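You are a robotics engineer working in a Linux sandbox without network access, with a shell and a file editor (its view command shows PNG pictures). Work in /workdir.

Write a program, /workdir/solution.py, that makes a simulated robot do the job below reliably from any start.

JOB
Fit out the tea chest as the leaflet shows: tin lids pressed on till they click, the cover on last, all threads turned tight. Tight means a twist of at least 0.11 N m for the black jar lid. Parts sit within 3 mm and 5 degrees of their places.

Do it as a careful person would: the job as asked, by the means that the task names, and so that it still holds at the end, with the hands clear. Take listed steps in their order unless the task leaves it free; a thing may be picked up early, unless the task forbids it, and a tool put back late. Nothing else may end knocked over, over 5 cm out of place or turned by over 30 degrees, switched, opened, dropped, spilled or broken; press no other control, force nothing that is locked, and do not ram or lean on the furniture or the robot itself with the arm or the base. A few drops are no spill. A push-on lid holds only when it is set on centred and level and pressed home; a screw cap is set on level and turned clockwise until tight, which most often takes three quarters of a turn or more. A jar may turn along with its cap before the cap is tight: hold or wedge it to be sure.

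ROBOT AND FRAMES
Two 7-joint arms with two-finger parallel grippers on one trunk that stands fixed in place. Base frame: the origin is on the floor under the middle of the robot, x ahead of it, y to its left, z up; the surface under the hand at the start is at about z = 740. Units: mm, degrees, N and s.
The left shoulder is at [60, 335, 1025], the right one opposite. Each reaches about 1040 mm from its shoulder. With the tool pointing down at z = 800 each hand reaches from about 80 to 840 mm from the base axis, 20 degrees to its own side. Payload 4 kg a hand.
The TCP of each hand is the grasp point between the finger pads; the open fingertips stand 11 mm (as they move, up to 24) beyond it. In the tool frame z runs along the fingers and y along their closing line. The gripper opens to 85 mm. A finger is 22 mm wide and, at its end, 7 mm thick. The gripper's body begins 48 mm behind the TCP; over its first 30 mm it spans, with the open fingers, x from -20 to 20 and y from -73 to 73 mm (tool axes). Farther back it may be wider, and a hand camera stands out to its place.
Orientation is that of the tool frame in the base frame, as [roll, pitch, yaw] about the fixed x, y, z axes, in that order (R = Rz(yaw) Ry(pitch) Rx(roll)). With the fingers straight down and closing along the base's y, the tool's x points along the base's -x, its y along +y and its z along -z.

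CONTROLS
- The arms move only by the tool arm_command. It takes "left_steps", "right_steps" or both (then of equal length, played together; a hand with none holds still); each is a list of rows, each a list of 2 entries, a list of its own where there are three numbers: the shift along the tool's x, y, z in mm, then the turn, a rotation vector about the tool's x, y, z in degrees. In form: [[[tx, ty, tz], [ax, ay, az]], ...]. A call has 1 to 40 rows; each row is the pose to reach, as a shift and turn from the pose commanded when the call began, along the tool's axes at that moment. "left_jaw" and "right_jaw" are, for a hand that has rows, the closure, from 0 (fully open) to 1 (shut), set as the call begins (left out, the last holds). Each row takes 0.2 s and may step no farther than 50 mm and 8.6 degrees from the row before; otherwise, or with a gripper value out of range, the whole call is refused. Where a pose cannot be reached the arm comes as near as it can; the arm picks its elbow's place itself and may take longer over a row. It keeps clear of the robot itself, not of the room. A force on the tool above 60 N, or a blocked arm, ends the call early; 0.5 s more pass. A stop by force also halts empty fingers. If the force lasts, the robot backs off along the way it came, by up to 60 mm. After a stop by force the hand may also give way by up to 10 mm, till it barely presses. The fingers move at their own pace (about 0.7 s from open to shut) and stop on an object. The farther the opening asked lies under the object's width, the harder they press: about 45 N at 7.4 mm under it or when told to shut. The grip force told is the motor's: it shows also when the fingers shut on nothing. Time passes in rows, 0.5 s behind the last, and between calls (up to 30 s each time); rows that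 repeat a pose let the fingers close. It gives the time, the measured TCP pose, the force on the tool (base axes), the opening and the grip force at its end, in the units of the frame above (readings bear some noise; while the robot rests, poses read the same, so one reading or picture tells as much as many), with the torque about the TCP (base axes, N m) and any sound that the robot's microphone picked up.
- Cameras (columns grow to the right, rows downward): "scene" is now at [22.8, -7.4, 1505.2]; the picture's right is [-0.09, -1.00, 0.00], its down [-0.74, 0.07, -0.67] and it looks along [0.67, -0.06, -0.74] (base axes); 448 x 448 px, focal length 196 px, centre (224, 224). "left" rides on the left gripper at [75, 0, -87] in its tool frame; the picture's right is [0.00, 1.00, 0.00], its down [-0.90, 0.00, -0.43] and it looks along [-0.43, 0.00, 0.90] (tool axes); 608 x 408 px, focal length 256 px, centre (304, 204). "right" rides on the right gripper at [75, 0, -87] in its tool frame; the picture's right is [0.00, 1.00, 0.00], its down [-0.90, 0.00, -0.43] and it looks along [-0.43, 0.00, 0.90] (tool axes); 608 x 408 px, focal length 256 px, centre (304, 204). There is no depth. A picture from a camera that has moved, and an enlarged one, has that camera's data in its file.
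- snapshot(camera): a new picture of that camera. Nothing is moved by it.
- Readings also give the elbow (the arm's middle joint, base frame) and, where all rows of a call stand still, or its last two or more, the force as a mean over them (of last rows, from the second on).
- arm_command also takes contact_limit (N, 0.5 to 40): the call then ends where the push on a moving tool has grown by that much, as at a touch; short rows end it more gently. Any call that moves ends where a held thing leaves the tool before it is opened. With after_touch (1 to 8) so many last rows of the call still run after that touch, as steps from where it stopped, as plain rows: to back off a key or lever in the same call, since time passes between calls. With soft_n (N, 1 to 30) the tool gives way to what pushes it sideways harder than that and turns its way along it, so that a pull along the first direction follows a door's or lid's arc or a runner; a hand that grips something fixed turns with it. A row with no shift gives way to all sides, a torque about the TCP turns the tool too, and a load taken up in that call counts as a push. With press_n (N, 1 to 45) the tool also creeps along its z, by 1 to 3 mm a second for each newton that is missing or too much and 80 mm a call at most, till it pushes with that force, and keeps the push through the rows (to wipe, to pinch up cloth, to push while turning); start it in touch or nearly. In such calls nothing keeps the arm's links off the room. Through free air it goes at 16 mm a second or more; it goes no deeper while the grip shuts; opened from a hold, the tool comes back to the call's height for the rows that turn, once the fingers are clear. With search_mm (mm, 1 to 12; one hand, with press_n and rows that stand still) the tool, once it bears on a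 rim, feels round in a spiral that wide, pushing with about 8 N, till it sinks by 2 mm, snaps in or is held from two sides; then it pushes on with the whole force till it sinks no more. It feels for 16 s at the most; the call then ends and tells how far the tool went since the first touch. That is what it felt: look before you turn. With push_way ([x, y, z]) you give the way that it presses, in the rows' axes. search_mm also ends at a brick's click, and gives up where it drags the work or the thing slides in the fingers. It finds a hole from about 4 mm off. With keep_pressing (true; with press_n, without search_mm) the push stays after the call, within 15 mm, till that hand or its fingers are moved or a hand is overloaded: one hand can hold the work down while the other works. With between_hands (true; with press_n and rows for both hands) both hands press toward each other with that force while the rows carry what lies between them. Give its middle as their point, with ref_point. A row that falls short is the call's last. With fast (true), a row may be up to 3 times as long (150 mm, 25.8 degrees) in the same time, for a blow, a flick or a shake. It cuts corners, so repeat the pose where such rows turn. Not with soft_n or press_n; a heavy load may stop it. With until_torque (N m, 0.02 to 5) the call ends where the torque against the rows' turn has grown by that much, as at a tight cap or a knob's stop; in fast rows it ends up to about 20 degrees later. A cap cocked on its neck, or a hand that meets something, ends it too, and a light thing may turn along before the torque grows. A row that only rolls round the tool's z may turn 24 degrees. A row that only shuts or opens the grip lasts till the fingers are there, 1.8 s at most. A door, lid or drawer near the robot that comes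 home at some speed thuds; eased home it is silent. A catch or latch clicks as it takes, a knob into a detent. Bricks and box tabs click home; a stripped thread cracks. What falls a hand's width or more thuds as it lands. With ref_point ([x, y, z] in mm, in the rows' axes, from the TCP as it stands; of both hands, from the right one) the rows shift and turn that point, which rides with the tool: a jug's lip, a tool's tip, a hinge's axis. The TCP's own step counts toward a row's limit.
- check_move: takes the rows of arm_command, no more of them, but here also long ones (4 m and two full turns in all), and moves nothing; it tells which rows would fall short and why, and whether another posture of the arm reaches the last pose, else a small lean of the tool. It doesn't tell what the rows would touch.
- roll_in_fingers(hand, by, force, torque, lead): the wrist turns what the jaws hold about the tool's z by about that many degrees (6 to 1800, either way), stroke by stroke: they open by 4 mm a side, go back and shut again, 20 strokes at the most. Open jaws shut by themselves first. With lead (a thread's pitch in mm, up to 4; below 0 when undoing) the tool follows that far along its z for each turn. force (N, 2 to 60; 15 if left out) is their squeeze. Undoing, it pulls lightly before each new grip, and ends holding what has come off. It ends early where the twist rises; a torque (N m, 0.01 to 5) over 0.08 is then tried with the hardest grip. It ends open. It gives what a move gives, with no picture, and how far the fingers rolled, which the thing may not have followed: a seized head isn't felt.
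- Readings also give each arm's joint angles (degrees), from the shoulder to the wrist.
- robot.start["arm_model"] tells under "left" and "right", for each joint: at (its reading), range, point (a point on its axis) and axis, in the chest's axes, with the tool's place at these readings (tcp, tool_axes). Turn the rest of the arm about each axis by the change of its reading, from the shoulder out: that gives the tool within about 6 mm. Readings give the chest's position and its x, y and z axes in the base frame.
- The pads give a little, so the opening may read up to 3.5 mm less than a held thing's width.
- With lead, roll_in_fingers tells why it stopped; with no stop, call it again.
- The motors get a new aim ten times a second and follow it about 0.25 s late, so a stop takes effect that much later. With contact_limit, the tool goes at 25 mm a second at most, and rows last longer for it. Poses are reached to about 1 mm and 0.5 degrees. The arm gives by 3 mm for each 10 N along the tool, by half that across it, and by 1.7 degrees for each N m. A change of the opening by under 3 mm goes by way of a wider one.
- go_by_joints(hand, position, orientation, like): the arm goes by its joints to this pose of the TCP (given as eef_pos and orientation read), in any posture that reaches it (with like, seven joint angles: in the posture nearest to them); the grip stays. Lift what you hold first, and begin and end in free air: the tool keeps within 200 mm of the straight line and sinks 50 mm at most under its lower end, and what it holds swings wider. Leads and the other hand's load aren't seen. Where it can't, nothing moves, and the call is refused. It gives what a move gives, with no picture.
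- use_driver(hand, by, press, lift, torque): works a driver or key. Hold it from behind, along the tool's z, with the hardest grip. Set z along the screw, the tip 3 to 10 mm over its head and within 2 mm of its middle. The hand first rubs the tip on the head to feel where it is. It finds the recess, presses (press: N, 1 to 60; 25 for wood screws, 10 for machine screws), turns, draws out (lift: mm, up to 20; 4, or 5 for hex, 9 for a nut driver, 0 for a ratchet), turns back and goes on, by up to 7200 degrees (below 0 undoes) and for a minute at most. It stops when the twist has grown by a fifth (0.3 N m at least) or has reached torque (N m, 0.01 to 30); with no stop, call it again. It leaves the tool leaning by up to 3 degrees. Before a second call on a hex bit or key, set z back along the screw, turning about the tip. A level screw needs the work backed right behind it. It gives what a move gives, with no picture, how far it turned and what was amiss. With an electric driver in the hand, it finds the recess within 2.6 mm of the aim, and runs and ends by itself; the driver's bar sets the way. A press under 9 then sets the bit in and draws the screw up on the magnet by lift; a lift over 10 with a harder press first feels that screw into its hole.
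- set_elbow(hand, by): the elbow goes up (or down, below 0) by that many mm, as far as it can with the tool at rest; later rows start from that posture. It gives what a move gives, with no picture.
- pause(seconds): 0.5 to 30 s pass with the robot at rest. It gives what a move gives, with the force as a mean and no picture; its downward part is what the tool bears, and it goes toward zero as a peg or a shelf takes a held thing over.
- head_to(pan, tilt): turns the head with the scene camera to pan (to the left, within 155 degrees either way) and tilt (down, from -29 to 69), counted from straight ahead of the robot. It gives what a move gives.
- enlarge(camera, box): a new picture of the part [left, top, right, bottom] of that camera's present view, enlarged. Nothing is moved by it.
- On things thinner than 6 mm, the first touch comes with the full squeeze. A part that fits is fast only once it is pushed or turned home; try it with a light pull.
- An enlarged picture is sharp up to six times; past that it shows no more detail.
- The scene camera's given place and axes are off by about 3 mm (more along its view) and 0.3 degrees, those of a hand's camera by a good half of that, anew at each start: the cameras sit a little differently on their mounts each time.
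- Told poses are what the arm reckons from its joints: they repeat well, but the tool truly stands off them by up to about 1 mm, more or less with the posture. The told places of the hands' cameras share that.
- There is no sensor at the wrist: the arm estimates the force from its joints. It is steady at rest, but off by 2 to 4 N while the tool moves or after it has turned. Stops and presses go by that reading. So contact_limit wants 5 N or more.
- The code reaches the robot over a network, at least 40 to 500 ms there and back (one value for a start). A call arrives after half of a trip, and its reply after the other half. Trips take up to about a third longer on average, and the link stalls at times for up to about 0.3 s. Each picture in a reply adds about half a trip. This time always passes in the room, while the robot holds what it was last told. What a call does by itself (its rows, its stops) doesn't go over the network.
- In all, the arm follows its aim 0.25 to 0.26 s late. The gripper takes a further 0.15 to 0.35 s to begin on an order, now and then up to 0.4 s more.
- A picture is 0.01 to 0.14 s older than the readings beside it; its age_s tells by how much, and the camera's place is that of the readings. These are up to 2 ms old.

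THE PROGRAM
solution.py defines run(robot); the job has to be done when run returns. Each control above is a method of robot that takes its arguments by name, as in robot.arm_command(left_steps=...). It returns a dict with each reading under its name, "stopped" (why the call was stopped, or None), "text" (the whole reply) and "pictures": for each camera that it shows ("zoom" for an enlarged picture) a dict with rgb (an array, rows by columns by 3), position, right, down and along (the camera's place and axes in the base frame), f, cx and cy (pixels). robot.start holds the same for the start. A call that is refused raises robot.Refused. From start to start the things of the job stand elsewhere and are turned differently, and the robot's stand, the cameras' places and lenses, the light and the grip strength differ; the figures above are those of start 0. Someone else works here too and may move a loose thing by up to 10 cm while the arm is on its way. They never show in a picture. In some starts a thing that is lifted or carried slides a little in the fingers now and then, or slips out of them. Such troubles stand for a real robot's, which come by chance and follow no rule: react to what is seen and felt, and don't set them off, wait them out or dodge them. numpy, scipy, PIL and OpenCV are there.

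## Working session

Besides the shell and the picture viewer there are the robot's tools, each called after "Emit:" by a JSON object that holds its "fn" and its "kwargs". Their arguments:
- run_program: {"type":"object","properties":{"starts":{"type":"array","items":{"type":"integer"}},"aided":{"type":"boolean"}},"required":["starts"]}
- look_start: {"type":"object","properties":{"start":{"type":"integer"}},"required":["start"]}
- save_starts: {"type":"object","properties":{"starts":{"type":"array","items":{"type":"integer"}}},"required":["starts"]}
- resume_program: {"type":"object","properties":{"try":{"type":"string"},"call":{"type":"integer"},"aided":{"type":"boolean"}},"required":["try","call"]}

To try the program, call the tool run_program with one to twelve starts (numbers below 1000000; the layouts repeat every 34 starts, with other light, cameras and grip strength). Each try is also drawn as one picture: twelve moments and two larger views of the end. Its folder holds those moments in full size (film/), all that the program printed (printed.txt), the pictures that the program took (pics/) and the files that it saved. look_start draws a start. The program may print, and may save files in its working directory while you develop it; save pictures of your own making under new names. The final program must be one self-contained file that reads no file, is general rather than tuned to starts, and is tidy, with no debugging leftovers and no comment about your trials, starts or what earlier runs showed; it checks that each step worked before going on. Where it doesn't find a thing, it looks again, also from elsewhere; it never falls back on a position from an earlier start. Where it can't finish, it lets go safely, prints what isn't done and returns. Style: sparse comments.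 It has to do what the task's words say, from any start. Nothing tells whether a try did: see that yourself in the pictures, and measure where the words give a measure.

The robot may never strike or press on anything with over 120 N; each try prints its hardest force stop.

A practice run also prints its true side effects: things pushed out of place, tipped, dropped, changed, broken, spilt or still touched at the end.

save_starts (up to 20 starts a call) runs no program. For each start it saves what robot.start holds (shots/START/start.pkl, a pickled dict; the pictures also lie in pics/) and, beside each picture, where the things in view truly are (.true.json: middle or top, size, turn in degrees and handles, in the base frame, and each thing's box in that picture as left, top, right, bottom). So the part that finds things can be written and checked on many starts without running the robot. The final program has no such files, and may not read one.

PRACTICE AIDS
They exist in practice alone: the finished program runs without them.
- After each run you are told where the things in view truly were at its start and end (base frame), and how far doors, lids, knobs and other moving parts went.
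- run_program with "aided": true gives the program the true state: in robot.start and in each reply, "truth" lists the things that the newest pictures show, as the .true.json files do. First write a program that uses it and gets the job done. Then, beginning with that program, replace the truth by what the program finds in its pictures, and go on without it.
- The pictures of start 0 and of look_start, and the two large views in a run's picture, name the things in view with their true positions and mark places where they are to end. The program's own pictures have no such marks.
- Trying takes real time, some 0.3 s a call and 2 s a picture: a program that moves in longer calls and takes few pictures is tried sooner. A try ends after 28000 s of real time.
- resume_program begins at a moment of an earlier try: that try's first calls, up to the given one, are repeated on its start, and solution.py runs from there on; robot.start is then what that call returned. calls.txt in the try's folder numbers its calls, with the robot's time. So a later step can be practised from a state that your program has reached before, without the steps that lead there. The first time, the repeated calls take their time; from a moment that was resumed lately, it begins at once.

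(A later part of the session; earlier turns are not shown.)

```bash
cd /workdir && sed -n 1,520p solution.py
```

```text
"""Fit out the tea chest as its leaflet shows.

The head camera finds the things roughly. The hand cameras then fit edge models
to each part, on the table and in the fingers, and to the place it goes to.
Lengths are in mm, angles in degrees, poses are 4 x 4 matrices.
"""
import math
from contextlib import suppress
from dataclasses import dataclass, field, replace
from functools import cached_property, lru_cache, partial
from itertools import islice, product

import cv2
import numpy as np
from numpy.linalg import inv, norm
from scipy import ndimage
from scipy.spatial.transform import Rotation

TABLE = 740.0


class Trouble(Exception):
    """A step did not go as expected."""


class Lost(Trouble):
    def __init__(self, thing):
        super().__init__(f'the {thing.name} was not found')
        self.thing = thing


class Halted(Trouble):
    def __init__(self, arm):
        super().__init__(f'the {arm.side} arm did not get through ({arm.reply["stopped"] or "out of reach"})')


# ---------------------------------------------------------------- geometry

def wrap(angle, period=360):
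    return (angle + period / 2) % period - period / 2


def rigid(rotation, position):
    pose = np.eye(4)
    pose[:3, :3], pose[:3, 3] = rotation, position
    return pose


def frame(x=0.0, y=0.0, z=0.0, yaw=0.0):
    c, s = math.cos(math.radians(yaw)), math.sin(math.radians(yaw))
    return rigid([[c, -s, 0], [s, c, 0], [0, 0, 1]], [x, y, z])


def twist(motion):
    """The pose for a shift and a rotation vector."""
    return rigid(Rotation.from_rotvec(motion[3:], degrees=True).as_matrix(), motion[:3])


def untwist(pose):
    return np.r_[pose[:3, 3], Rotation.from_matrix(pose[:3, :3]).as_rotvec(degrees=True)]


def apply(pose, points):
    return np.asarray(points, float) @ pose[:3, :3].T + pose[:3, 3]


def raised(pose, height):
    return frame(z=height) @ pose


def heading(pose):
    return math.degrees(math.atan2(pose[1, 0] - pose[0, 1], pose[0, 0] + pose[1, 1]))


def bearing(vector):
    return math.degrees(math.atan2(vector[1], vector[0]))


def tilt(pose):
    return math.degrees(math.atan2(norm(pose[:2, 2]), pose[2, 2]))


def apart(a, b):
    return norm(a[:2, 3] - b[:2, 3])


def unit(vectors):
    return vectors / (norm(vectors, axis=-1, keepdims=True) + 1e-12)


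def facing(direction):
    """A rotation that turns z along a direction."""
    return Rotation.from_euler('yz', [math.acos(unit(direction)[2]), math.radians(bearing(direction))]).as_matrix()


def grid(*axes):
    return np.stack(np.meshgrid(*axes, indexing='ij'), -1).reshape(-1, len(axes)).astype(float)


def circle(radius, z, count=72):
    angles = np.linspace(0, 2 * np.pi, count, endpoint=False)
    return np.c_[radius * np.cos(angles), radius * np.sin(angles), np.full(count, z)]


def oblong(a, b, z, radius=0.0):
    """The outline of a rectangle with half sides a, b and round corners, anticlockwise."""
    corners = np.array([[1, 1, 0], [-1, 1, 0], [-1, -1, 0], [1, -1, 0]]) * [a - radius, b - radius, 0]
    each = 6 if radius else 1
    return np.repeat(corners, each, 0) + apply(frame(yaw=45 / each), circle(radius, z, 4 * each))


def beads(loop, spacing):
    """Points along a closed polyline, with the direction of travel at each."""
    legs = np.roll(loop, -1, 0) - loop
    points, ways = [], []
    for corner, leg in zip(loop, legs):
        length = norm(leg)
        if length > 0.5:
            count = max(5, int(length / spacing)) if length > 2 * spacing else 1
            points += [corner + leg * (k + 1) / (count + 1) for k in range(count)]
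            ways += [leg / length] * count
    return np.array(points), np.array(ways)


@dataclass(frozen=True)
class Block:
    """An upright prism over a rounded rectangle with half sides a, b."""
    a: float
    b: float
    low: float
    high: float
    radius: float = 0.0
    x: float = 0.0
    y: float = 0.0

    def distance(self, points):
        u = abs(points[..., 0] - self.x) - self.a + self.radius
        v = abs(points[..., 1] - self.y) - self.b + self.radius
        side = np.hypot(u.clip(0), v.clip(0)) + np.maximum(u, v).clip(None, 0) - self.radius
        end = np.maximum(self.low - points[..., 2], points[..., 2] - self.high)
        return np.hypot(side.clip(0), end.clip(0)) + np.maximum(side, end).clip(None, 0)

    def skin(self):
        outline = oblong(self.a, self.b, 0, self.radius)[::2 if self.radius else 1]
        if not self.radius:
            steps = np.linspace(0, 1, 2 + int(max(self.a, self.b) / 15), endpoint=False)
            outline = np.concatenate([outline + (np.roll(outline, 1, 0) - outline) * s for s in steps])
        levels = np.linspace(self.low, self.high, 2 + int((self.high - self.low) / 30))
        return np.concatenate([outline + [self.x, self.y, z] for z in levels])


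def drum(radius, low, high):
    return Block(radius, radius, low, high, radius)


def walls(a, b, thickness, high):
    half = thickness / 2
    return [block for side in (-1, 1) for block in (Block(a, half, 0, high, y=side * (b - half)),
                                                    Block(half, b, 0, high, x=side * (a - half)))]


def distance(bodies, points):
    """How far each point is from the nearest of the bodies, given as (pose, blocks)."""
    least = np.full(points.shape[:-1], 999.0)
    for pose, blocks in bodies:
        local = apply(inv(pose), points)
        for block in blocks:
            least = np.minimum(least, block.distance(local))
    return least


# ---------------------------------------------------------------- the parts
# A part's frame has its origin under its middle; in their places, labels face the chest's -y.

# Ranges of hue, saturation and brightness, with the table's colour taken for white.
PAINTS = {
    'table': ((-200, 200), (-1, .07), (.5, 1.35)),
    'yellow': ((49, 70), (.33, 9), (.15, 9)),
    'blue': ((220, 265), (.22, 9), (.15, 9)),
    'red': ((-10, 14), (.35, 9), (.15, 9)),
    'green': ((118, 165), (.22, 9), (.15, 9)),
    'brass': ((43, 64), (.4, 9), (.2, 9)),
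    'honey': ((28, 45), (.62, 9), (.4, 9)),
    'dark wood': ((10, 35), (.36, 9), (0, 1.15)),
    'glazed wood': ((-20, 35), (.14, 9), (0, 1.15)),
    'pale wood': ((30, 48), (.25, .66), (.65, 9)),
    'tea': ((22, 72), (.11, .42), (.25, .95)),
    'white': ((-75, 25), (.05, .26), (1.05, 9)),
    'grey': ((-85, 20), (.05, .28), (.2, 9)),
    'black': ((-200, 200), (-1, .36), (0, .55)),
}

# How red, green and blue change across an edge, from its outside to its inside.
ANY = (0, 0, 0)
BRIGHTER = (.33, .33, .33)
DARKER = (-.33, -.33, -.33)
REDDER = (1, -.6, -.4)
PALE_WOOD = (.7, .5, -.3)
HONEY = (.5, 0, -1)
HUES = {'yellow': (.7, .5, -.9), 'blue': (-.8, -.2, 1), 'red': REDDER, 'green': (-.8, 1.2, -.4)}


@dataclass(frozen=True, eq=False)
class Patch:
    """Points that show a paint (or, if absent is set, anything else) to an eye that they face."""
    paint: str
    points: np.ndarray
    normals: np.ndarray
    absent: bool = False


def face(paint, *points):
    points = np.concatenate(points)
    return Patch(paint, points, np.tile([0.0, 0, 1], (len(points), 1)))


def wall(paint, *outlines, absent=False):
    points, ways = np.concatenate([beads(outline, 14) for outline in outlines], 1)
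    return Patch(paint, points, np.cross(ways, [0, 0, 1]), absent)


def surround(a, b, top, radius=0.0, paint='table', gap=5):
    below, above = (oblong(a + gap, b + gap, z, radius and radius + gap) for z in (0, top))
    return wall(paint, below, above[::-1], absent=paint != 'table')


def disc(paint, radius, z):
    return face(paint, circle(radius, z, 14), circle(radius / 2, z, 6))


@dataclass(frozen=True, eq=False)
class Label:
    outline: np.ndarray     # of the wall that bears it
    half_angle: float
    probes: tuple           # (way along the wall, height) of two points on the label and of two beside it
    step: int               # between the ways that it may face


@dataclass(frozen=True, eq=False)
class Shape:
    blocks: tuple
    patches: tuple
    loops: tuple = ()       # sharp edges, as (polyline that is anticlockwise where it shows, contrast)
    marks: tuple = ()       # more of them, which tell which way up it has fallen
    hull: tuple = ()        # (points, contrast) of a convex silhouette
    label: Label = None
    period: int = 0         # the turn that leaves its form the same; 0 if any does
    foot: float = 0         # its height over the table before it is fitted
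    width: float = 0        # between the fingers
    grip: tuple = (0, 0)    # the band of heights that the pads cover
    sides: tuple = tuple(range(0, 360, 15))

    @cached_property
    def skin(self):
        return np.concatenate([block.skin() for block in self.blocks])

    @property
    def height(self):
        return self.skin[:, 2].max()

    @property
    def radius(self):
        return norm(self.skin[:, :2], axis=1).max()

    @property
    def paint(self):
        return self.patches[0].paint

    @property
    def coat(self):
        """The paint that covers most of it."""
        return max((p for p in self.patches if p.paint != 'table'), key=lambda p: len(p.points)).paint

    @property
    def middle(self):
        return np.array([0, 0, self.hull[0][:, 2].max() / 2])

    def underside(self, pose):
        return apply(pose, self.skin)[:, 2].min()


def window(a, b, middle, side):
    """An upright rectangle that faces one side along y."""
    return oblong(a, b, 0)[::-np.sign(side), [0, 2, 1]] + middle


def divider_shape(half, tops, notches):
    board = grid(np.linspace(3 - half, half - 3, 12), [0], (14, 25, 36))
    ends = [face('pale wood', grid([side * (half - 7), side * (half - 14)], [0], (26, 34))) for side in (-1, 1)]
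    return Shape((Block(half, 4, 0, 38),),
                 (face('pale wood', board), *ends, surround(half, 4, 38, paint='pale wood', gap=3)),
                 loops=tuple((oblong(a, 4.05, 38) + [x, 0, 0], PALE_WOOD) for x, a in tops),
                 marks=tuple((window(4.4, 9.5, [x, y, z], y), DARKER) for x, z in notches for y in (-4, 4)),
                 hull=(np.r_[oblong(half, 4.05, 0), oblong(half, 4.05, 38)], PALE_WOOD),
                 period=180, foot=8, width=8, grip=(20, 38), sides=(0, 180))


def tin_shape(colour):
    body = wall(colour, *(circle(24, z, 18) for z in (5, 12, 18, 46)))
    return Shape((drum(25, 0, 50), drum(22, 50, 61)), (body, disc('tea', 16, 60), surround(25, 25, 58, 25)),
                 loops=((circle(20.1, 61), DARKER),),
                 marks=((circle(24.8, 49.5)[::-1], HUES[colour]), (circle(21.5, 50), np.negative(HUES[colour]))),
                 hull=(np.r_[circle(24.85, 1.2), circle(24.8, 49.5), circle(21, 60.7)], ANY),
                 label=Label(circle(25, 0, 180), 58, ((0, 25), (0, 39), (0, 17), (0, 46)), 1), width=50, grip=(40, 50),
                 sides=tuple(range(9, 360, 18)))    # on the flats of its wall, or it would roll in the fingers


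def lid_shape(colour):
    outline = np.r_[circle(25.15, 0.3), circle(25.15, 13), circle(24.55, 14.4), circle(23.2, 15)]
    patches = disc(colour, 22, 15), wall(colour, circle(24, 3, 18)), surround(25, 25, 15, 25)
    return Shape((drum(25.5, 0, 15),), patches, marks=((circle(23.1, 0)[::-1], DARKER),),
                 hull=(outline, HUES[colour]), width=50.5, grip=(3, 14))


LEAFLET = Shape(
    (Block(5, 210, 0, 20),),
    (face('white', grid([3], np.linspace(-205, 205, 40), [6]), grid([30], (-206, 206), [52])),
     face('table', grid([-9], np.linspace(-205, 205, 40), [0])),
     face('table', grid([3], (-220, 220), [6]), grid([30], (-220, 220), [52]))))
CHEST = Shape(
    (Block(101, 70, 0, 10), *walls(101, 70, 12, 40), *walls(93.5, 62.5, 4, 48)),
    (wall('dark wood', oblong(100, 69, 5), oblong(100, 69, 35)),
     face('dark wood', beads(oblong(97, 66, 41), 14)[0]), surround(101, 70, 44)),
    loops=((oblong(90, 59, 48), DARKER), (oblong(89, 58, 10), ANY),
           *((window(4.4, 18, [x, y, 28], -y), ANY) for x in (-31, 31) for y in (-58, 58))),
    hull=(np.concatenate([oblong(b + 31, b, z) for b, z in ((69.6, 0), (69.6, 40), (63.6, 46), (62.3, 48))]), REDDER),
    label=Label(oblong(101, 70, 0), 21, ((0, 14), (0, 27), (-66, 14), (66, 27)), 180), period=180)
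LONG_DIVIDER = divider_shape(92, ((-64.3, 27.7), (0, 25.3), (64.3, 27.7)), ((-31, 28.5), (31, 28.5)))
SHORT_DIVIDER = divider_shape(61, ((0, 61),), ((0, 9.5),))
JAR = Shape(
    (Block(25, 25, 0, 49, 4), drum(18, 49, 61)),
    (wall('honey', *(oblong(23, 23, z) for z in (3, 9, 40, 46))),
     face('honey', beads(oblong(21, 21, 49), 14)[0], circle(8, 58, 8)), surround(25, 25, 52)),
    loops=((circle(15.4, 61), HONEY),), marks=((circle(17, 60.5), ANY), (circle(17, 60.5)[::-1], ANY)),
    hull=(np.concatenate([oblong(20 + r, 20 + r, z, r) for r, rise in ((4.5, 4.5), (4.1, 2.6), (2.9, 1))
                          for z in (rise, 49 - rise)]), (.7, 0, -.7)),
    label=Label(oblong(25, 25, 0), 34, ((0, 16), (0, 32), (0, 8), (0, 41)), 90),
    period=90, width=50, grip=(40, 49), sides=(0, 90, 180, 270))
CAP = Shape(
    (drum(22, 0, 14),), (disc('black', 19, 14), wall('black', circle(21, 3, 18)), surround(23, 23, 14, 23)),
    loops=((circle(21.55, 13.8), ANY),), marks=((circle(18.6, 0)[::-1], DARKER),),
    hull=(np.r_[circle(21.6, 0), circle(21.5, 13.8)], ANY), width=44, grip=(4, 14))
CUP = Shape(
    (drum(25, 0, 50),),
    (wall('grey', *(circle(23, z, 18) for z in (8, 25))), face('white', circle(22, 48, 18)),
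     wall('white', circle(24, 42, 18)), surround(25, 25, 50, 25)),
    loops=((circle(22.1, 50), DARKER), (circle(24.8, 49.8), BRIGHTER)),
    hull=(np.r_[circle(25, 1.8), circle(24.8, 49.8)], ANY), width=50, grip=(40, 50))
STRAINER = Shape(
    (drum(20, 0, 33), drum(24.5, 33, 45)),
    (wall('grey', *(circle(19, z, 18) for z in (8, 20, 32))), disc('grey', 20, 45), surround(24, 24, 45, 24)),
    loops=((circle(21.45, 45), ANY), (circle(24.3, 45), ANY)),
    hull=(np.r_[circle(19.6, 4.4), circle(24.3, 33), circle(24.3, 45)], ANY), width=49, grip=(35, 45))
COVER = Shape(
    (*walls(101, 70, 5, 42), drum(11, 40, 69)),
    (disc('brass', 6, 66), wall('glazed wood', oblong(100, 69, 5), oblong(100, 69, 34)),
     face('glazed wood', beads(oblong(98, 67, 36), 14)[0]), surround(101, 70, 42)),
    loops=((circle(10.5, 68.6), (.6, .4, -.6)),), hull=(np.r_[oblong(101, 70, 0), oblong(101, 70, 40)], REDDER),
    period=180, width=24, grip=(50, 69))

RACK_SLOT = Block(52, 24, -8, 8)
FLOOR, RIM, PITCH = 10, 48, 62


@dataclass(eq=False)
class Thing:
    name: str
    shape: Shape
    base: 'Thing' = None        # what it is put into or onto
    seat: np.ndarray = None     # its final pose in the frame of its base
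    entry: float = 0            # how far over its seat it first can touch
    fixing: str = None
    play: float = 0             # how far over its seat it rests till it is fixed
    pose: np.ndarray = None
    reading: object = None      # of its label, till the pose has been turned to agree with it
    placed: bool = False
    fast: bool = False
    dropped: np.ndarray = None  # where it last left the fingers, if that was by mishap
    failed_grips: list = field(default_factory=list)

    @property
    def body(self):
        return self.pose, self.shape.blocks

    @property
    def looks(self):
        """Down in the chest, a thing that has sharp edges is known by them alone."""
        sunk = self.placed and self.shape.loops and self.shape is not COVER
        return replace(self.shape, hull=()) if sunk else self.shape

    @property
    def home(self):
        return self.base.pose @ self.seat

    @property
    def ideal(self):
        """Its home if its base, too, stood just right."""
        return self.base.ideal @ self.seat if self.base else self.pose

    @property
    def stands(self):
        return tilt(self.pose) < 1 and self.pose[2, 3] < TABLE + self.shape.foot + 1


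def kit():
    """The chest and its parts, in the leaflet's order."""
    def cell(column, row):
        return frame(column * PITCH, row * PITCH / 2, FLOOR)

    chest = Thing('tea chest', CHEST)
    depth = RIM - FLOOR
    jar = Thing('honey jar', JAR, chest, cell(0, -1), depth)
    cup = Thing('drip cup', CUP, chest, cell(1, -1), depth)
    cells = {'yellow': cell(-1, -1), 'blue': cell(1, 1), 'red': cell(0, 1), 'green': cell(-1, 1)}
    tins = {colour: Thing(f'{colour} tin', tin_shape(colour), chest, seat, depth) for colour, seat in cells.items()}
    return chest, [
        Thing('long divider', LONG_DIVIDER, chest, frame(z=FLOOR), depth),
        Thing('left short divider', SHORT_DIVIDER, chest, frame(-PITCH / 2, 0, FLOOR, 90), depth, 'push', 18),
        Thing('right short divider', SHORT_DIVIDER, chest, frame(PITCH / 2, 0, FLOOR, 90), depth, 'push', 18),
        jar,
        cup,
        Thing('black jar lid', CAP, jar, frame(z=50.7), 10.3, 'screw', 3),
        Thing('strainer', STRAINER, cup, frame(z=18), 32),
        *tins.values(),
        *(Thing(f'{colour} lid', lid_shape(colour), tin, frame(z=50), 11, 'snap', 1.5)
          for colour, tin in tins.items()),
        Thing('cover', COVER, chest, frame(z=40), 8),
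    ]


# ---------------------------------------------------------------- the arms

DOWN = np.diag([-1.0, 1, -1, 1])
UPPER_ARM, FOREARM, HAND = 420.0, 313.0, 309.5
REACH = 722.0
FULL_OPENING = 85.0
STEEP = 58      # a hand that leans farther is moved by its joints
BACK = 110      # how far a hand keeps back before and after it meets the other


def fingertip(opening):
    """How far the fingertips stand beyond the TCP."""
    return float(np.interp(opening, [0, 20, 40, 50, 60, 72, 85], [24.3, 24.1, 22.5, 20.9, 18.7, 15.5, 11]))


def gripper(opening):
    """The hand as blocks in the tool frame."""
    tip, half = fingertip(opening), opening / 2
    blocks = [Block(20, max(half + 31, 62), -80, -48), drum(44, -330, -80), Block(22, 48, -130, -90, x=78)]
    for side in (-1, 1):
        blocks += [Block(11, 3.6, tip - 38, tip, y=side * (half + 3.6)),
                   Block(9, 5, tip - 40, tip - 8, y=side * (half + 7)),
                   Block(15, 7.5, tip - 52, tip - 37, y=side * (half + 7.5)),
                   Block(20, 19, tip - 75, tip - 47, y=side * max(half + 14, 24))]
    return blocks


@lru_cache
def hand_skin(opening):
    return np.concatenate([block.skin() for block in gripper(opening)])


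@lru_cache
def fingertips(opening):
    return hand_skin(opening)[hand_skin(opening)[:, 2] > 0]


def tool_pose(yaw, pitch=0.0):
    """The fingers pointing down, leaning about their closing line."""
    return frame(yaw=yaw) @ twist([0, 0, 0, 0, pitch, 0]) @ DOWN


def lean(tool):
    return 180 - tilt(tool)


def wrist(pose):
    return pose[:3, 3] - HAND * pose[:3, 2]


def sweep(start, goal, turn, shares):
    """Poses between two: seen from above, the wrist goes straight while the hand turns about the upright."""
    yaw = heading(start @ DOWN)
    leans = [untwist(frame(yaw=-y) @ pose @ DOWN) for y, pose in ((yaw, start), (yaw + turn, goal))]
    poses = []
    for s in shares:
        pose = frame(yaw=yaw + s * turn) @ twist(leans[0] + s * (leans[1] - leans[0])) @ DOWN
        pose[:3, 3] = wrist(start) + s * (wrist(goal) - wrist(start)) + HAND * pose[:3, 2]
        pose[2, 3] = start[2, 3] + s * (goal - start)[2, 3]
        poses.append(pose)
    return poses


class Arm:
    def __init__(self, robot, side):
        self.robot, self.side = robot, side
        self.sign = 1 if side == 'left' else -1
        self.shoulder = np.array([60.0, 333.0 * self.sign, 1025.0])
        self.reply = robot.start
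        self.aim = self.pose
        self.sounds = ''
        self.leeway = 480.0     # how far to its side the elbow and the resting hand may go

    def read(self, name):
        return np.array(self.reply[f'{self.side}_{name}'], float)

    @property
    def pose(self):
        rotation = Rotation.from_euler('xyz', self.read('orientation'), degrees=True)
        return rigid(rotation.as_matrix(), self.read('eef_pos'))

    @property
    def opening(self):
        return float(self.read('width'))

    @property
    def heard_snap(self):
        return self.sounds.rfind('snap') > self.sounds.rfind('pop')

    @property
```

Emit:
{"fn": "run_program", "kwargs": {"starts": [61,62,63,64,65,66,67,89,90,91,92,93]}}

```text
start 61: the program ran to its end; ended at 847 s after 422 calls; force stops 0; side effects: none; picture: runs/053_start61/film.png
truly, at the start (base frame, mm): tea chest middle [486.0, -47.0, 764.0], turned 74.0 degrees; long divider middle [605.0, 202.0, 767.0], turned -67.0 degrees; short divider middle [566.0, 186.0, 767.0], turned -67.0 degrees; short divider middle [527.0, 170.0, 767.0], turned -67.0 degrees; green tea tin middle [641.0, -484.0, 770.0], turned -150.0 degrees; red tea tin middle [371.0, -376.0, 770.0], turned 138.0 degrees; blue tea tin middle [486.0, -311.0, 770.0], turned -35.0 degrees; yellow tea tin middle [652.0, -611.0, 770.0], turned -4.0 degrees; honey jar middle [706.0, -196.0, 770.0], turned 68.0 degrees; drip cup middle [515.0, 349.0, 765.0], turned 20.0 degrees; strainer basket middle [731.0, 206.0, 762.0], turned -73.0 degrees; chest cover middle [836.0, 46.0, 774.0], turned 152.0 degrees; green tin lid middle [750.0, -357.0, 747.0], turned 104.0 degrees; red tin lid middle [581.0, -387.0, 747.0], turned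 -21.0 degrees; blue tin lid middle [750.0, -614.0, 747.0], turned -150.0 degrees; yellow tin lid middle [601.0, -226.0, 747.0], turned 116.0 degrees
truly, at the end (base frame, mm): tea chest middle [485.0, -46.0, 764.0], turned 73.0 degrees; long divider middle [485.0, -46.0, 769.0], turned -107.0 degrees; short divider middle [494.0, -16.0, 769.0], turned -17.0 degrees; short divider middle [476.0, -76.0, 769.0], turned -17.0 degrees; green tea tin middle [437.0, -96.0, 780.0], turned 73.0 degrees; red tea tin middle [457.0, -37.0, 780.0], turned 73.0 degrees; blue tea tin middle [473.0, 22.0, 780.0], turned 73.0 degrees; yellow tea tin middle [497.0, -115.0, 780.0], turned 74.0 degrees; honey jar middle [515.0, -55.0, 780.0], turned 72.0 degrees; drip cup middle [533.0, 4.0, 775.0], turned 15.0 degrees; strainer basket middle [533.0, 5.0, 790.0], turned -121.0 degrees; chest cover middle [485.0, -46.0, 814.0], turned 73.0 degrees; green tin lid middle [437.0, -96.0, 808.0], turned 102.0 degrees; red tin lid middle [457.0, -37.0, 808.0], turned -23.0 degrees; blue tin lid middle [473.0, 22.0, 808.0], turned 177.0 degrees; yellow tin lid middle [497.0, -115.0, 808.0], turned 113.0 degrees
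Trouble with the drip cup: the drip cup was not found.

start 62: the program ran to its end; ended at 848 s after 415 calls; force stops 0; side effects: none; picture: runs/053_start62/film.png
truly, at the start (base frame, mm): tea chest middle [540.0, -7.0, 764.0], turned -4.0 degrees; long divider middle [705.0, 181.0, 767.0], turned -70.0 degrees; short divider middle [665.0, 167.0, 767.0], turned -70.0 degrees; short divider middle [626.0, 153.0, 767.0], turned -70.0 degrees; green tea tin middle [605.0, -537.0, 770.0], turned -91.0 degrees; red tea tin middle [552.0, -158.0, 770.0], turned -75.0 degrees; blue tea tin middle [785.0, -422.0, 770.0], turned 149.0 degrees; yellow tea tin middle [685.0, -604.0, 770.0], turned 105.0 degrees; honey jar middle [698.0, -459.0, 770.0], turned -130.0 degrees; drip cup middle [471.0, 126.0, 765.0], turned -148.0 degrees; strainer basket middle [683.0, 351.0, 762.0], turned 120.0 degrees; chest cover middle [900.0, 135.0, 774.0], turned -85.0 degrees; green tin lid middle [763.0, -250.0, 747.0], turned -24.0 degrees; red tin lid middle [495.0, -450.0, 747.0], turned 53.0 degrees; blue tin lid middle [482.0, -300.0, 747.0], turned 152.0 degrees; black jar lid middle [687.0, -218.0, 747.0], turned -89.0 degrees
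truly, at the end (base frame, mm): tea chest middle [540.0, -7.0, 764.0], turned -5.0 degrees; long divider middle [540.0, -7.0, 769.0], turned -5.0 degrees; short divider middle [572.0, -9.0, 769.0], turned -94.0 degrees; short divider middle [509.0, -5.0, 769.0], turned -95.0 degrees; green tea tin middle [481.0, 28.0, 780.0], turned -4.0 degrees; red tea tin middle [544.0, 24.0, 780.0], turned -4.0 degrees; blue tea tin middle [605.0, 19.0, 780.0], turned -6.0 degrees; yellow tea tin middle [476.0, -33.0, 780.0], turned -4.0 degrees; honey jar middle [538.0, -38.0, 780.0], turned -5.0 degrees; drip cup middle [600.0, -44.0, 775.0], turned -152.0 degrees; strainer basket middle [601.0, -44.0, 790.0], turned 131.0 degrees; chest cover middle [540.0, -7.0, 814.0], turned 175.0 degrees; green tin lid middle [481.0, 28.0, 808.0], turned -74.0 degrees; red tin lid middle [544.0, 24.0, 808.0], turned 50.0 degrees; blue tin lid middle [605.0, 19.0, 808.0], turned 146.0 degrees; yellow tin lid middle [476.0, -33.0, 808.0], turned 111.0 degrees
Trouble with the honey jar: the honey jar was not found.

start 63: the program ran to its end; ended at 899 s after 495 calls; force stops 0; side effects: none; picture: runs/053_start63/film.png
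truly, at the start (base frame, mm): tea chest middle [587.0, -13.0, 764.0], turned 88.0 degrees; long divider middle [611.0, 259.0, 767.0], turned -86.0 degrees; short divider middle [569.0, 256.0, 767.0], turned -86.0 degrees; short divider middle [527.0, 253.0, 767.0], turned -86.0 degrees; green tea tin middle [753.0, 28.0, 770.0], turned -162.0 degrees; red tea tin middle [425.0, 9.0, 770.0], turned -169.0 degrees; blue tea tin middle [688.0, -277.0, 770.0], turned -138.0 degrees; yellow tea tin middle [417.0, -351.0, 770.0], turned 19.0 degrees; honey jar middle [539.0, -294.0, 770.0], turned -9.0 degrees; drip cup middle [745.0, 376.0, 765.0], turned -9.0 degrees; strainer basket middle [652.0, 417.0, 762.0], turned 113.0 degrees; chest cover middle [819.0, 205.0, 774.0], turned 97.0 degrees; green tin lid middle [820.0, -524.0, 747.0], turned -36.0 degrees; red tin lid middle [644.0, -453.0, 747.0], turned -30.0 degrees; blue tin lid middle [561.0, -549.0, 747.0], turned 119.0 degrees; yellow tin lid middle [602.0, -220.0, 747.0], turned -83.0 degrees
truly, at the end (base frame, mm): tea chest middle [586.0, -13.0, 764.0], turned 86.0 degrees; long divider middle [586.0, -13.0, 769.0], turned -94.0 degrees; short divider middle [584.0, -44.0, 769.0], turned -4.0 degrees; short divider middle [588.0, 19.0, 769.0], turned -4.0 degrees; green tea tin middle [551.0, -74.0, 780.0], turned 85.0 degrees; blue tea tin middle [558.0, 51.0, 780.0], turned 87.0 degrees; yellow tea tin middle [614.0, -76.0, 780.0], turned 86.0 degrees; honey jar middle [617.0, -15.0, 780.0], turned 86.0 degrees; drip cup middle [621.0, 46.0, 775.0], turned -42.0 degrees; strainer basket middle [621.0, 47.0, 790.0], turned 114.0 degrees; chest cover middle [586.0, -13.0, 814.0], turned 87.0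 degrees; green tin lid middle [551.0, -74.0, 808.0], turned -70.0 degrees; red tin lid middle [554.0, -11.0, 808.0], turned -33.0 degrees; blue tin lid middle [558.0, 51.0, 808.0], turned 120.0 degrees; yellow tin lid middle [614.0, -76.0, 808.0], turned -41.0 degrees; black jar lid middle [617.0, -15.0, 808.0], turned 10.0 degrees
Trouble with the honey jar: the honey jar is not in the fingers.
Trouble with the honey jar: the honey jar is not in the fingers.
Trouble with the cover: the cover was not found.

start 64: the program ran to its end; ended at 678 s after 406 calls; force stops 0; side effects: none; picture: runs/053_start64/film.png
truly, at the start (base frame, mm): tea chest middle [542.0, 155.0, 764.0], turned 175.0 degrees; long divider middle [650.0, 347.0, 767.0], turned -78.0 degrees; short divider middle [609.0, 338.0, 767.0], turned -78.0 degrees; short divider middle [568.0, 329.0, 767.0], turned -78.0 degrees; green tea tin middle [596.0, 16.0, 770.0], turned -4.0 degrees; red tea tin middle [716.0, 72.0, 770.0], turned 151.0 degrees; blue tea tin middle [677.0, -220.0, 770.0], turned -42.0 degrees; yellow tea tin middle [412.0, -32.0, 770.0], turned 35.0 degrees; honey jar middle [719.0, -22.0, 770.0], turned 22.0 degrees; drip cup middle [411.0, 331.0, 765.0], turned 133.0 degrees; strainer basket middle [699.0, 536.0, 762.0], turned -138.0 degrees; chest cover middle [842.0, 332.0, 774.0], turned 34.0 degrees; green tin lid middle [747.0, -364.0, 747.0], turned -169.0 degrees; red tin lid middle [370.0, -175.0, 747.0], turned 25.0 degrees; blue tin lid middle [503.0, -1.0, 747.0], turned 61.0 degrees; yellow tin lid middle [592.0, -181.0, 747.0], turned 9.0 degrees
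truly, at the end (base frame, mm): tea chest middle [542.0, 155.0, 764.0], turned 175.0 degrees; long divider middle [542.0, 154.0, 769.0], turned -5.0 degrees; short divider middle [511.0, 158.0, 769.0], turned -95.0 degrees; short divider middle [573.0, 152.0, 769.0], turned -96.0 degrees; green tea tin middle [601.0, 119.0, 780.0], turned 175.0 degrees; blue tea tin middle [477.0, 129.0, 780.0], turned 175.0 degrees; yellow tea tin middle [607.0, 181.0, 780.0], turned 175.0 degrees; honey jar middle [544.0, 186.0, 780.0], turned 174.0 degrees; drip cup middle [483.0, 192.0, 775.0], turned 52.0 degrees; strainer basket middle [483.0, 193.0, 790.0], turned -39.0 degrees; chest cover middle [542.0, 155.0, 814.0], turned -6.0 degrees; green tin lid middle [601.0, 119.0, 808.0], turned -145.0 degrees; red tin lid middle [538.0, 125.0, 808.0], turned 20.0 degrees; blue tin lid middle [477.0, 129.0, 808.0], turned 56.0 degrees; yellow tin lid middle [607.0, 181.0, 808.0], turned -86.0 degrees; black jar lid middle [544.0, 186.0, 808.0], turned -15.0 degrees

start 65: the program ran to its end; ended at 888 s after 406 calls; force stops 0; side effects: none; picture: runs/053_start65/film.png
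truly, at the start (base frame, mm): tea chest middle [478.0, 12.0, 764.0], turned 175.0 degrees; long divider middle [561.0, 206.0, 767.0], turned -75.0 degrees; short divider middle [521.0, 195.0, 767.0], turned -75.0 degrees; short divider middle [480.0, 184.0, 767.0], turned -75.0 degrees; green tea tin middle [684.0, -157.0, 770.0], turned 130.0 degrees; red tea tin middle [523.0, -140.0, 770.0], turned 59.0 degrees; blue tea tin middle [652.0, -435.0, 770.0], turned 129.0 degrees; yellow tea tin middle [485.0, -223.0, 770.0], turned -105.0 degrees; honey jar middle [735.0, -67.0, 770.0], turned 43.0 degrees; drip cup middle [638.0, 299.0, 765.0], turned -99.0 degrees; strainer basket middle [474.0, 356.0, 762.0], turned 115.0 degrees; chest cover middle [838.0, 131.0, 774.0], turned 152.0 degrees; green tin lid middle [701.0, -256.0, 747.0], turned -145.0 degrees; blue tin lid middle [581.0, -225.0, 747.0], turned 114.0 degrees; yellow tin lid middle [760.0, -453.0, 747.0], turned -11.0 degrees; black jar lid middle [548.0, -507.0, 747.0], turned 105.0 degrees
truly, at the end (base frame, mm): tea chest middle [478.0, 12.0, 764.0], turned 175.0 degrees; long divider middle [478.0, 12.0, 769.0], turned -5.0 degrees; short divider middle [509.0, 9.0, 769.0], turned -95.0 degrees; short divider middle [446.0, 15.0, 769.0], turned -95.0 degrees; green tea tin middle [537.0, -23.0, 780.0], turned 174.0 degrees; red tea tin middle [476.0, -19.0, 780.0], turned 175.0 degrees; blue tea tin middle [413.0, -13.0, 780.0], turned 175.0 degrees; yellow tea tin middle [543.0, 38.0, 780.0], turned 175.0 degrees; honey jar middle [480.0, 43.0, 780.0], turned 174.0 degrees; drip cup middle [419.0, 48.0, 775.0], turned -89.0 degrees; strainer basket middle [418.0, 48.0, 790.0], turned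 66.0 degrees; chest cover middle [478.0, 13.0, 814.0], turned 175.0 degrees; green tin lid middle [537.0, -23.0, 808.0], turned -150.0 degrees; red tin lid middle [476.0, -19.0, 808.0], turned 47.0 degrees; blue tin lid middle [413.0, -13.0, 808.0], turned 109.0 degrees; yellow tin lid middle [543.0, 38.0, 808.0], turned 29.0 degrees

start 66: the program ran to its end; ended at 821 s after 420 calls; force stops 0; side effects: none; picture: runs/053_start66/film.png
truly, at the start (base frame, mm): tea chest middle [603.0, 5.0, 764.0], turned -84.0 degrees; long divider middle [633.0, 244.0, 767.0], turned -72.0 degrees; short divider middle [593.0, 232.0, 767.0], turned -72.0 degrees; short divider middle [553.0, 219.0, 767.0], turned -72.0 degrees; green tea tin middle [504.0, -235.0, 770.0], turned -92.0 degrees; red tea tin middle [373.0, -347.0, 770.0], turned 169.0 degrees; blue tea tin middle [394.0, 24.0, 770.0], turned -56.0 degrees; yellow tea tin middle [591.0, -451.0, 770.0], turned 113.0 degrees; honey jar middle [718.0, -215.0, 770.0], turned -55.0 degrees; drip cup middle [597.0, 441.0, 765.0], turned -143.0 degrees; strainer basket middle [679.0, 516.0, 762.0], turned -4.0 degrees; chest cover middle [799.0, 288.0, 774.0], turned -98.0 degrees; green tin lid middle [738.0, -368.0, 747.0], turned 105.0 degrees; red tin lid middle [450.0, -498.0, 747.0], turned 87.0 degrees; blue tin lid middle [614.0, -207.0, 747.0], turned 0.0 degrees; yellow tin lid middle [733.0, -502.0, 747.0], turned 97.0 degrees
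truly, at the end (base frame, mm): tea chest middle [603.0, 5.0, 764.0], turned -85.0 degrees; long divider middle [603.0, 5.0, 769.0], turned -85.0 degrees; short divider middle [606.0, -27.0, 769.0], turned 5.0 degrees; short divider middle [600.0, 36.0, 769.0], turned 5.0 degrees; green tea tin middle [627.0, 70.0, 780.0], turned -84.0 degrees; blue tea tin middle [639.0, -54.0, 780.0], turned -85.0 degrees; yellow tea tin middle [565.0, 65.0, 780.0], turned -84.0 degrees; honey jar middle [572.0, 2.0, 780.0], turned -86.0 degrees; drip cup middle [578.0, -59.0, 775.0], turned -122.0 degrees; strainer basket middle [578.0, -59.0, 790.0], turned -44.0 degrees; chest cover middle [604.0, 6.0, 814.0], turned -85.0 degrees; green tin lid middle [627.0, 70.0, 808.0], turned 110.0 degrees; red tin lid middle [633.0, 8.0, 808.0], turned 93.0 degrees; blue tin lid middle [639.0, -54.0, 808.0], turned 5.0 degrees; yellow tin lid middle [565.0, 65.0, 808.0], turned 103.0 degrees; black jar lid middle [572.0, 2.0, 808.0], turned 88.0 degrees
Trouble with the red tin: the red tin was not found.

start 67: the program ran to its end; ended at 800 s after 446 calls; force stops 0; side effects: none; picture: runs/053_start67/film.png
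truly, at the start (base frame, mm): tea chest middle [667.0, 75.0, 764.0], turned -87.0 degrees; long divider middle [637.0, 303.0, 767.0], turned -69.0 degrees; short divider middle [598.0, 288.0, 767.0], turned -69.0 degrees; short divider middle [559.0, 273.0, 767.0], turned -69.0 degrees; green tea tin middle [828.0, -454.0, 770.0], turned 63.0 degrees; red tea tin middle [453.0, 41.0, 770.0], turned -133.0 degrees; blue tea tin middle [546.0, -414.0, 770.0], turned 74.0 degrees; yellow tea tin middle [627.0, -344.0, 770.0], turned -66.0 degrees; honey jar middle [804.0, 153.0, 770.0], turned 11.0 degrees; drip cup middle [584.0, 459.0, 765.0], turned -94.0 degrees; strainer basket middle [696.0, 485.0, 762.0], turned 161.0 degrees; chest cover middle [844.0, 380.0, 774.0], turned 86.0 degrees; green tin lid middle [614.0, -500.0, 747.0], turned 34.0 degrees; red tin lid middle [566.0, -105.0, 747.0], turned -99.0 degrees; blue tin lid middle [706.0, -104.0, 747.0], turned 159.0 degrees; yellow tin lid middle [611.0, -226.0, 747.0], turned -123.0 degrees
truly, at the end (base frame, mm): tea chest middle [667.0, 75.0, 764.0], turned -87.0 degrees; long divider middle [667.0, 75.0, 769.0], turned -87.0 degrees; short divider middle [668.0, 44.0, 769.0], turned 3.0 degrees; short divider middle [666.0, 106.0, 769.0], turned 3.0 degrees; green tea tin middle [695.0, 138.0, 780.0], turned -86.0 degrees; blue tea tin middle [700.0, 14.0, 780.0], turned -87.0 degrees; yellow tea tin middle [632.0, 135.0, 780.0], turned -87.0 degrees; honey jar middle [636.0, 74.0, 780.0], turned -89.0 degrees; drip cup middle [638.0, 11.0, 775.0], turned -91.0 degrees; strainer basket middle [639.0, 11.0, 790.0], turned -166.0 degrees; chest cover middle [668.0, 75.0, 814.0], turned 93.0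 degrees; green tin lid middle [695.0, 138.0, 808.0], turned 51.0 degrees; red tin lid middle [699.0, 76.0, 808.0], turned -96.0 degrees; blue tin lid middle [700.0, 14.0, 808.0], turned 148.0 degrees; yellow tin lid middle [632.0, 135.0, 808.0], turned 15.0 degrees; black jar lid middle [636.0, 74.0, 808.0], turned -86.0 degrees
Trouble with the yellow tin: the yellow tin was not found.

start 89: the program ran to its end; ended at 736 s after 416 calls; force stops 0; side effects: none; picture: runs/053_start89/film.png
truly, at the start (base frame, mm): tea chest middle [515.0, 137.0, 764.0], turned 39.0 degrees; long divider middle [700.0, 360.0, 767.0], turned -100.0 degrees; short divider middle [658.0, 367.0, 767.0], turned -100.0 degrees; short divider middle [617.0, 374.0, 767.0], turned -100.0 degrees; green tea tin middle [777.0, -76.0, 770.0], turned 86.0 degrees; red tea tin middle [402.0, -288.0, 770.0], turned 29.0 degrees; blue tea tin middle [479.0, -87.0, 770.0], turned -47.0 degrees; yellow tea tin middle [696.0, 131.0, 770.0], turned 39.0 degrees; honey jar middle [805.0, 64.0, 770.0], turned -116.0 degrees; drip cup middle [452.0, 517.0, 765.0], turned 178.0 degrees; strainer basket middle [726.0, 526.0, 762.0], turned 50.0 degrees; chest cover middle [877.0, 319.0, 774.0], turned -136.0 degrees; green tin lid middle [714.0, -258.0, 747.0], turned 38.0 degrees; red tin lid middle [572.0, -121.0, 747.0], turned -151.0 degrees; blue tin lid middle [782.0, -373.0, 747.0], turned -90.0 degrees; yellow tin lid middle [668.0, -124.0, 747.0], turned -151.0 degrees
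truly, at the end (base frame, mm): tea chest middle [516.0, 137.0, 764.0], turned 37.0 degrees; long divider middle [515.0, 138.0, 769.0], turned -143.0 degrees; short divider middle [490.0, 118.0, 769.0], turned -53.0 degrees; short divider middle [541.0, 157.0, 769.0], turned -53.0 degrees; green tea tin middle [446.0, 124.0, 780.0], turned 37.0 degrees; red tea tin middle [497.0, 162.0, 780.0], turned 37.0 degrees; blue tea tin middle [547.0, 199.0, 780.0], turned 37.0 degrees; yellow tea tin middle [486.0, 75.0, 780.0], turned 37.0 degrees; honey jar middle [534.0, 113.0, 780.0], turned 36.0 degrees; drip cup middle [583.0, 151.0, 775.0], turned 94.0 degrees; strainer basket middle [584.0, 150.0, 790.0], turned 57.0 degrees; chest cover middle [516.0, 138.0, 814.0], turned -143.0 degrees; green tin lid middle [446.0, 124.0, 808.0], turned 46.0 degrees; red tin lid middle [497.0, 162.0, 808.0], turned -144.0 degrees; blue tin lid middle [547.0, 199.0, 808.0], turned 1.0 degrees; yellow tin lid middle [486.0, 75.0, 808.0], turned -158.0 degrees

start 90: the program ran to its end; ended at 714 s after 436 calls; force stops 0; side effects: none; picture: runs/053_start90/film.png
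truly, at the start (base frame, mm): tea chest middle [476.0, 59.0, 764.0], turned 156.0 degrees; long divider middle [655.0, 268.0, 767.0], turned -91.0 degrees; short divider middle [613.0, 269.0, 767.0], turned -91.0 degrees; short divider middle [571.0, 269.0, 767.0], turned -91.0 degrees; green tea tin middle [565.0, -271.0, 770.0], turned -98.0 degrees; red tea tin middle [396.0, -378.0, 770.0], turned -24.0 degrees; blue tea tin middle [614.0, -108.0, 770.0], turned 48.0 degrees; yellow tea tin middle [856.0, -453.0, 770.0], turned 131.0 degrees; honey jar middle [637.0, -388.0, 770.0], turned 178.0 degrees; drip cup middle [727.0, 423.0, 765.0], turned 10.0 degrees; strainer basket middle [390.0, 302.0, 762.0], turned 103.0 degrees; chest cover middle [829.0, 176.0, 774.0], turned 142.0 degrees; green tin lid middle [426.0, -202.0, 747.0], turned -39.0 degrees; red tin lid middle [515.0, -388.0, 747.0], turned -91.0 degrees; blue tin lid middle [717.0, -210.0, 747.0], turned 60.0 degrees; yellow tin lid middle [665.0, -507.0, 747.0], turned -60.0 degrees
truly, at the end (base frame, mm): tea chest middle [476.0, 59.0, 764.0], turned 155.0 degrees; long divider middle [476.0, 58.0, 769.0], turned -25.0 degrees; short divider middle [505.0, 46.0, 769.0], turned -115.0 degrees; short divider middle [448.0, 72.0, 769.0], turned -115.0 degrees; green tea tin middle [520.0, 6.0, 780.0], turned 155.0 degrees; red tea tin middle [463.0, 31.0, 780.0], turned 155.0 degrees; blue tea tin middle [407.0, 57.0, 780.0], turned 154.0 degrees; yellow tea tin middle [546.0, 61.0, 780.0], turned 154.0 degrees; honey jar middle [491.0, 87.0, 780.0], turned 155.0 degrees; drip cup middle [432.0, 113.0, 775.0], turned 30.0 degrees; strainer basket middle [433.0, 113.0, 790.0], turned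 63.0 degrees; chest cover middle [477.0, 58.0, 814.0], turned 155.0 degrees; green tin lid middle [520.0, 6.0, 808.0], turned -35.0 degrees; red tin lid middle [463.0, 31.0, 808.0], turned -86.0 degrees; blue tin lid middle [407.0, 57.0, 808.0], turned 79.0 degrees; yellow tin lid middle [546.0, 61.0, 808.0], turned -56.0 degrees

start 91: the program ran to its end; ended at 768 s after 398 calls; force stops 0; side effects: none; picture: runs/053_start91/film.png
truly, at the start (base frame, mm): tea chest middle [616.0, -4.0, 764.0], turned -90.0 degrees; long divider middle [650.0, 242.0, 767.0], turned -98.0 degrees; short divider middle [608.0, 248.0, 767.0], turned -98.0 degrees; short divider middle [566.0, 253.0, 767.0], turned -98.0 degrees; green tea tin middle [651.0, -551.0, 770.0], turned -124.0 degrees; red tea tin middle [395.0, -65.0, 770.0], turned -115.0 degrees; blue tea tin middle [743.0, -70.0, 770.0], turned -152.0 degrees; yellow tea tin middle [445.0, 50.0, 770.0], turned 69.0 degrees; honey jar middle [729.0, -288.0, 770.0], turned -173.0 degrees; drip cup middle [646.0, 427.0, 765.0], turned 64.0 degrees; strainer basket middle [463.0, 388.0, 762.0], turned 56.0 degrees; chest cover middle [812.0, 215.0, 774.0], turned 116.0 degrees; green tin lid middle [728.0, -168.0, 747.0], turned -121.0 degrees; red tin lid middle [384.0, -189.0, 747.0], turned 7.0 degrees; blue tin lid middle [614.0, -296.0, 747.0], turned 27.0 degrees; yellow tin lid middle [428.0, -406.0, 747.0], turned -60.0 degrees
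truly, at the end (base frame, mm): tea chest middle [615.0, -4.0, 764.0], turned -92.0 degrees; long divider middle [616.0, -5.0, 769.0], turned -92.0 degrees; short divider middle [617.0, 27.0, 769.0], turned -2.0 degrees; short divider middle [615.0, -36.0, 769.0], turned 178.0 degrees; green tea tin middle [650.0, 56.0, 780.0], turned -91.0 degrees; blue tea tin middle [645.0, -67.0, 780.0], turned -92.0 degrees; yellow tea tin middle [587.0, 58.0, 780.0], turned -91.0 degrees; honey jar middle [585.0, -4.0, 780.0], turned -93.0 degrees; drip cup middle [582.0, -65.0, 775.0], turned 92.0 degrees; strainer basket middle [582.0, -66.0, 790.0], turned 10.0 degrees; chest cover middle [616.0, -5.0, 814.0], turned 88.0 degrees; green tin lid middle [650.0, 56.0, 808.0], turned -124.0 degrees; red tin lid middle [647.0, -5.0, 808.0], turned 6.0 degrees; blue tin lid middle [645.0, -67.0, 808.0], turned 25.0 degrees; yellow tin lid middle [587.0, 58.0, 808.0], turned -61.0 degrees; black jar lid middle [585.0, -4.0, 808.0], turned 126.0 degrees

start 92: the program ran to its end; ended at 704 s after 415 calls; force stops 0; side effects: none; picture: runs/053_start92/film.png
truly, at the start (base frame, mm): tea chest middle [558.0, -41.0, 764.0], turned 70.0 degrees; long divider middle [697.0, 220.0, 767.0], turned -92.0 degrees; short divider middle [655.0, 221.0, 767.0], turned -92.0 degrees; short divider middle [613.0, 223.0, 767.0], turned -92.0 degrees; green tea tin middle [660.0, -284.0, 770.0], turned -90.0 degrees; red tea tin middle [776.0, -158.0, 770.0], turned 76.0 degrees; blue tea tin middle [494.0, -339.0, 770.0], turned -171.0 degrees; yellow tea tin middle [726.0, -544.0, 770.0], turned 32.0 degrees; honey jar middle [785.0, -252.0, 770.0],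 turned -59.0 degrees; drip cup middle [518.0, 198.0, 765.0], turned -4.0 degrees; strainer basket middle [655.0, 445.0, 762.0], turned 117.0 degrees; chest cover middle [843.0, 182.0, 774.0], turned 65.0 degrees; green tin lid middle [764.0, -377.0, 747.0], turned -119.0 degrees; red tin lid middle [674.0, -358.0, 747.0], turned 118.0 degrees; blue tin lid middle [644.0, -503.0, 747.0], turned -12.0 degrees; yellow tin lid middle [539.0, -215.0, 747.0], turned -153.0 degrees
truly, at the end (base frame, mm): tea chest middle [558.0, -41.0, 764.0], turned 69.0 degrees; long divider middle [558.0, -41.0, 769.0], turned -111.0 degrees; short divider middle [569.0, -11.0, 769.0], turned -21.0 degrees; short divider middle [547.0, -70.0, 769.0], turned -21.0 degrees; green tea tin middle [507.0, -88.0, 780.0], turned 70.0 degrees; red tea tin middle [529.0, -30.0, 780.0], turned 68.0 degrees; blue tea tin middle [552.0, 27.0, 780.0], turned 68.0 degrees; yellow tea tin middle [565.0, -111.0, 780.0], turned 69.0 degrees; honey jar middle [587.0, -52.0, 780.0], turned 68.0 degrees; drip cup middle [610.0, 6.0, 775.0], turned 20.0 degrees; strainer basket middle [609.0, 6.0, 790.0], turned 97.0 degrees; chest cover middle [558.0, -42.0, 814.0], turned 69.0 degrees; green tin lid middle [507.0, -88.0, 808.0], turned -94.0 degrees; red tin lid middle [529.0, -30.0, 808.0], turned 111.0 degrees; blue tin lid middle [552.0, 27.0, 808.0], turned -18.0 degrees; yellow tin lid middle [565.0, -111.0, 808.0], turned -118.0 degrees
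Trouble with the yellow lid: the yellow lid was not found.

start 93: the program ran to its end; ended at 697 s after 404 calls; force stops 0; side effects: none; picture: runs/053_start93/film.png
truly, at the start (base frame, mm): tea chest middle [585.0, 32.0, 764.0], turned -168.0 degrees; long divider middle [682.0, 231.0, 767.0], turned -116.0 degrees; short divider middle [644.0, 249.0, 767.0], turned -116.0 degrees; short divider middle [607.0, 268.0, 767.0], turned -116.0 degrees; green tea tin middle [654.0, -299.0, 770.0], turned 3.0 degrees; red tea tin middle [571.0, -242.0, 770.0], turned -93.0 degrees; blue tea tin middle [396.0, -316.0, 770.0], turned 80.0 degrees; yellow tea tin middle [573.0, -133.0, 770.0], turned 83.0 degrees; honey jar middle [698.0, -147.0, 770.0], turned 101.0 degrees; drip cup middle [772.0, 431.0, 765.0], turned 171.0 degrees; strainer basket middle [529.0, 409.0, 762.0], turned -8.0 degrees; chest cover middle [833.0, 195.0, 774.0], turned 87.0 degrees; green tin lid middle [475.0, -431.0, 747.0], turned 145.0 degrees; red tin lid middle [771.0, -519.0, 747.0], turned 123.0 degrees; blue tin lid middle [732.0, -419.0, 747.0], turned 161.0 degrees; yellow tin lid middle [754.0, -319.0, 747.0], turned 64.0 degrees
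truly, at the end (base frame, mm): tea chest middle [583.0, 32.0, 764.0], turned -171.0 degrees; long divider middle [583.0, 32.0, 769.0], turned -171.0 degrees; short divider middle [615.0, 37.0, 769.0], turned -81.0 degrees; short divider middle [552.0, 27.0, 769.0], turned -81.0 degrees; green tea tin middle [650.0, 11.0, 780.0], turned -170.0 degrees; blue tea tin middle [528.0, -8.0, 780.0], turned -171.0 degrees; yellow tea tin middle [641.0, 73.0, 780.0], turned -170.0 degrees; honey jar middle [580.0, 63.0, 780.0], turned -172.0 degrees; drip cup middle [518.0, 52.0, 775.0], turned -179.0 degrees; strainer basket middle [518.0, 53.0, 790.0], turned -14.0 degrees; chest cover middle [584.0, 32.0, 814.0], turned 9.0 degrees; green tin lid middle [650.0, 11.0, 808.0], turned 139.0 degrees; red tin lid middle [589.0, 1.0, 808.0], turned 178.0 degrees; blue tin lid middle [528.0, -8.0, 808.0], turned 156.0 degrees; yellow tin lid middle [641.0, 73.0, 808.0], turned 118.0 degrees; black jar lid middle [580.0, 63.0, 808.0], turned -110.0 degrees
```

```bash
cd /workdir && ls runs/053_start63 && head -c 1500 runs/053_start63/calls.txt; echo; grep -c . runs/053_start63/calls.txt; cat runs/053_start63/printed.txt; grep -n "roll_in\|until_torque" runs/053_start63/calls.txt | cut -c1-400 | head
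```

```text
calls.txt
film
film.png
pics
printed.txt
solution.py
1 3.9 s arm_command
2 4.0 s enlarge
3 8.0 s arm_command
4 8.1 s enlarge
5 8.3 s snapshot
6 8.4 s enlarge
7 8.6 s enlarge
8 8.8 s enlarge
9 8.9 s enlarge
10 9.1 s enlarge
11 9.3 s enlarge
12 23.8 s arm_command
13 23.9 s enlarge
14 30.3 s arm_command
15 30.5 s enlarge
16 32.2 s arm_command
17 35.0 s arm_command
18 35.1 s snapshot
19 36.6 s arm_command
20 36.7 s snapshot
21 39.2 s arm_command
22 39.3 s snapshot
23 42.8 s arm_command
24 42.9 s snapshot
25 43.2 s snapshot
26 45.3 s arm_command
27 45.4 s snapshot
28 46.9 s arm_command
29 51.4 s arm_command
30 52.6 s arm_command
31 54.2 s arm_command
32 56.0 s arm_command
33 56.1 s enlarge
34 56.8 s enlarge
35 60.2 s arm_command
36 60.4 s enlarge
37 62.0 s arm_command
38 64.8 s arm_command
39 64.9 s enlarge
40 66.5 s arm_command
41 66.7 s enlarge
42 69.1 s arm_command
43 69.2 s enlarge
44 73.4 s arm_command
45 73.5 s enlarge
46 73.8 s snapshot
47 76.0 s arm_command
48 76.2 s snapshot
49 77.6 s arm_command
50 81.0 s arm_command
51 81.1 s enlarge
52 82.4 s arm_command
53 84.0 s arm_command
54 85.9 s arm_command
55 87.9 s arm_command
56 89.3 s arm_command
57 92.6 s arm_command
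58 94.3 s arm_command
59 96.1 s arm_command
60 96.2 s enlarge
61 96.8 s enlarge
62 102.2 s arm_command
63 102.3 s enlarge
64 104.0 s arm_command
65 106.8 s arm_command
66 106.9 s enlarge
67 108.3 s arm_command
68 108.5 s enlarge
69 110.9 s arm_command
70 111.1 s enlarge
71 115.4 s arm_command
72 115.5 s enlarge
73 115.7 s snapshot
74 117.9 s arm_command
75 118.0 
495
Trouble with the honey jar: the honey jar is not in the fingers.
Trouble with the honey jar: the honey jar is not in the fingers.
Trouble with the cover: the cover was not found.
247:247 496.2 s roll_in_fingers
```

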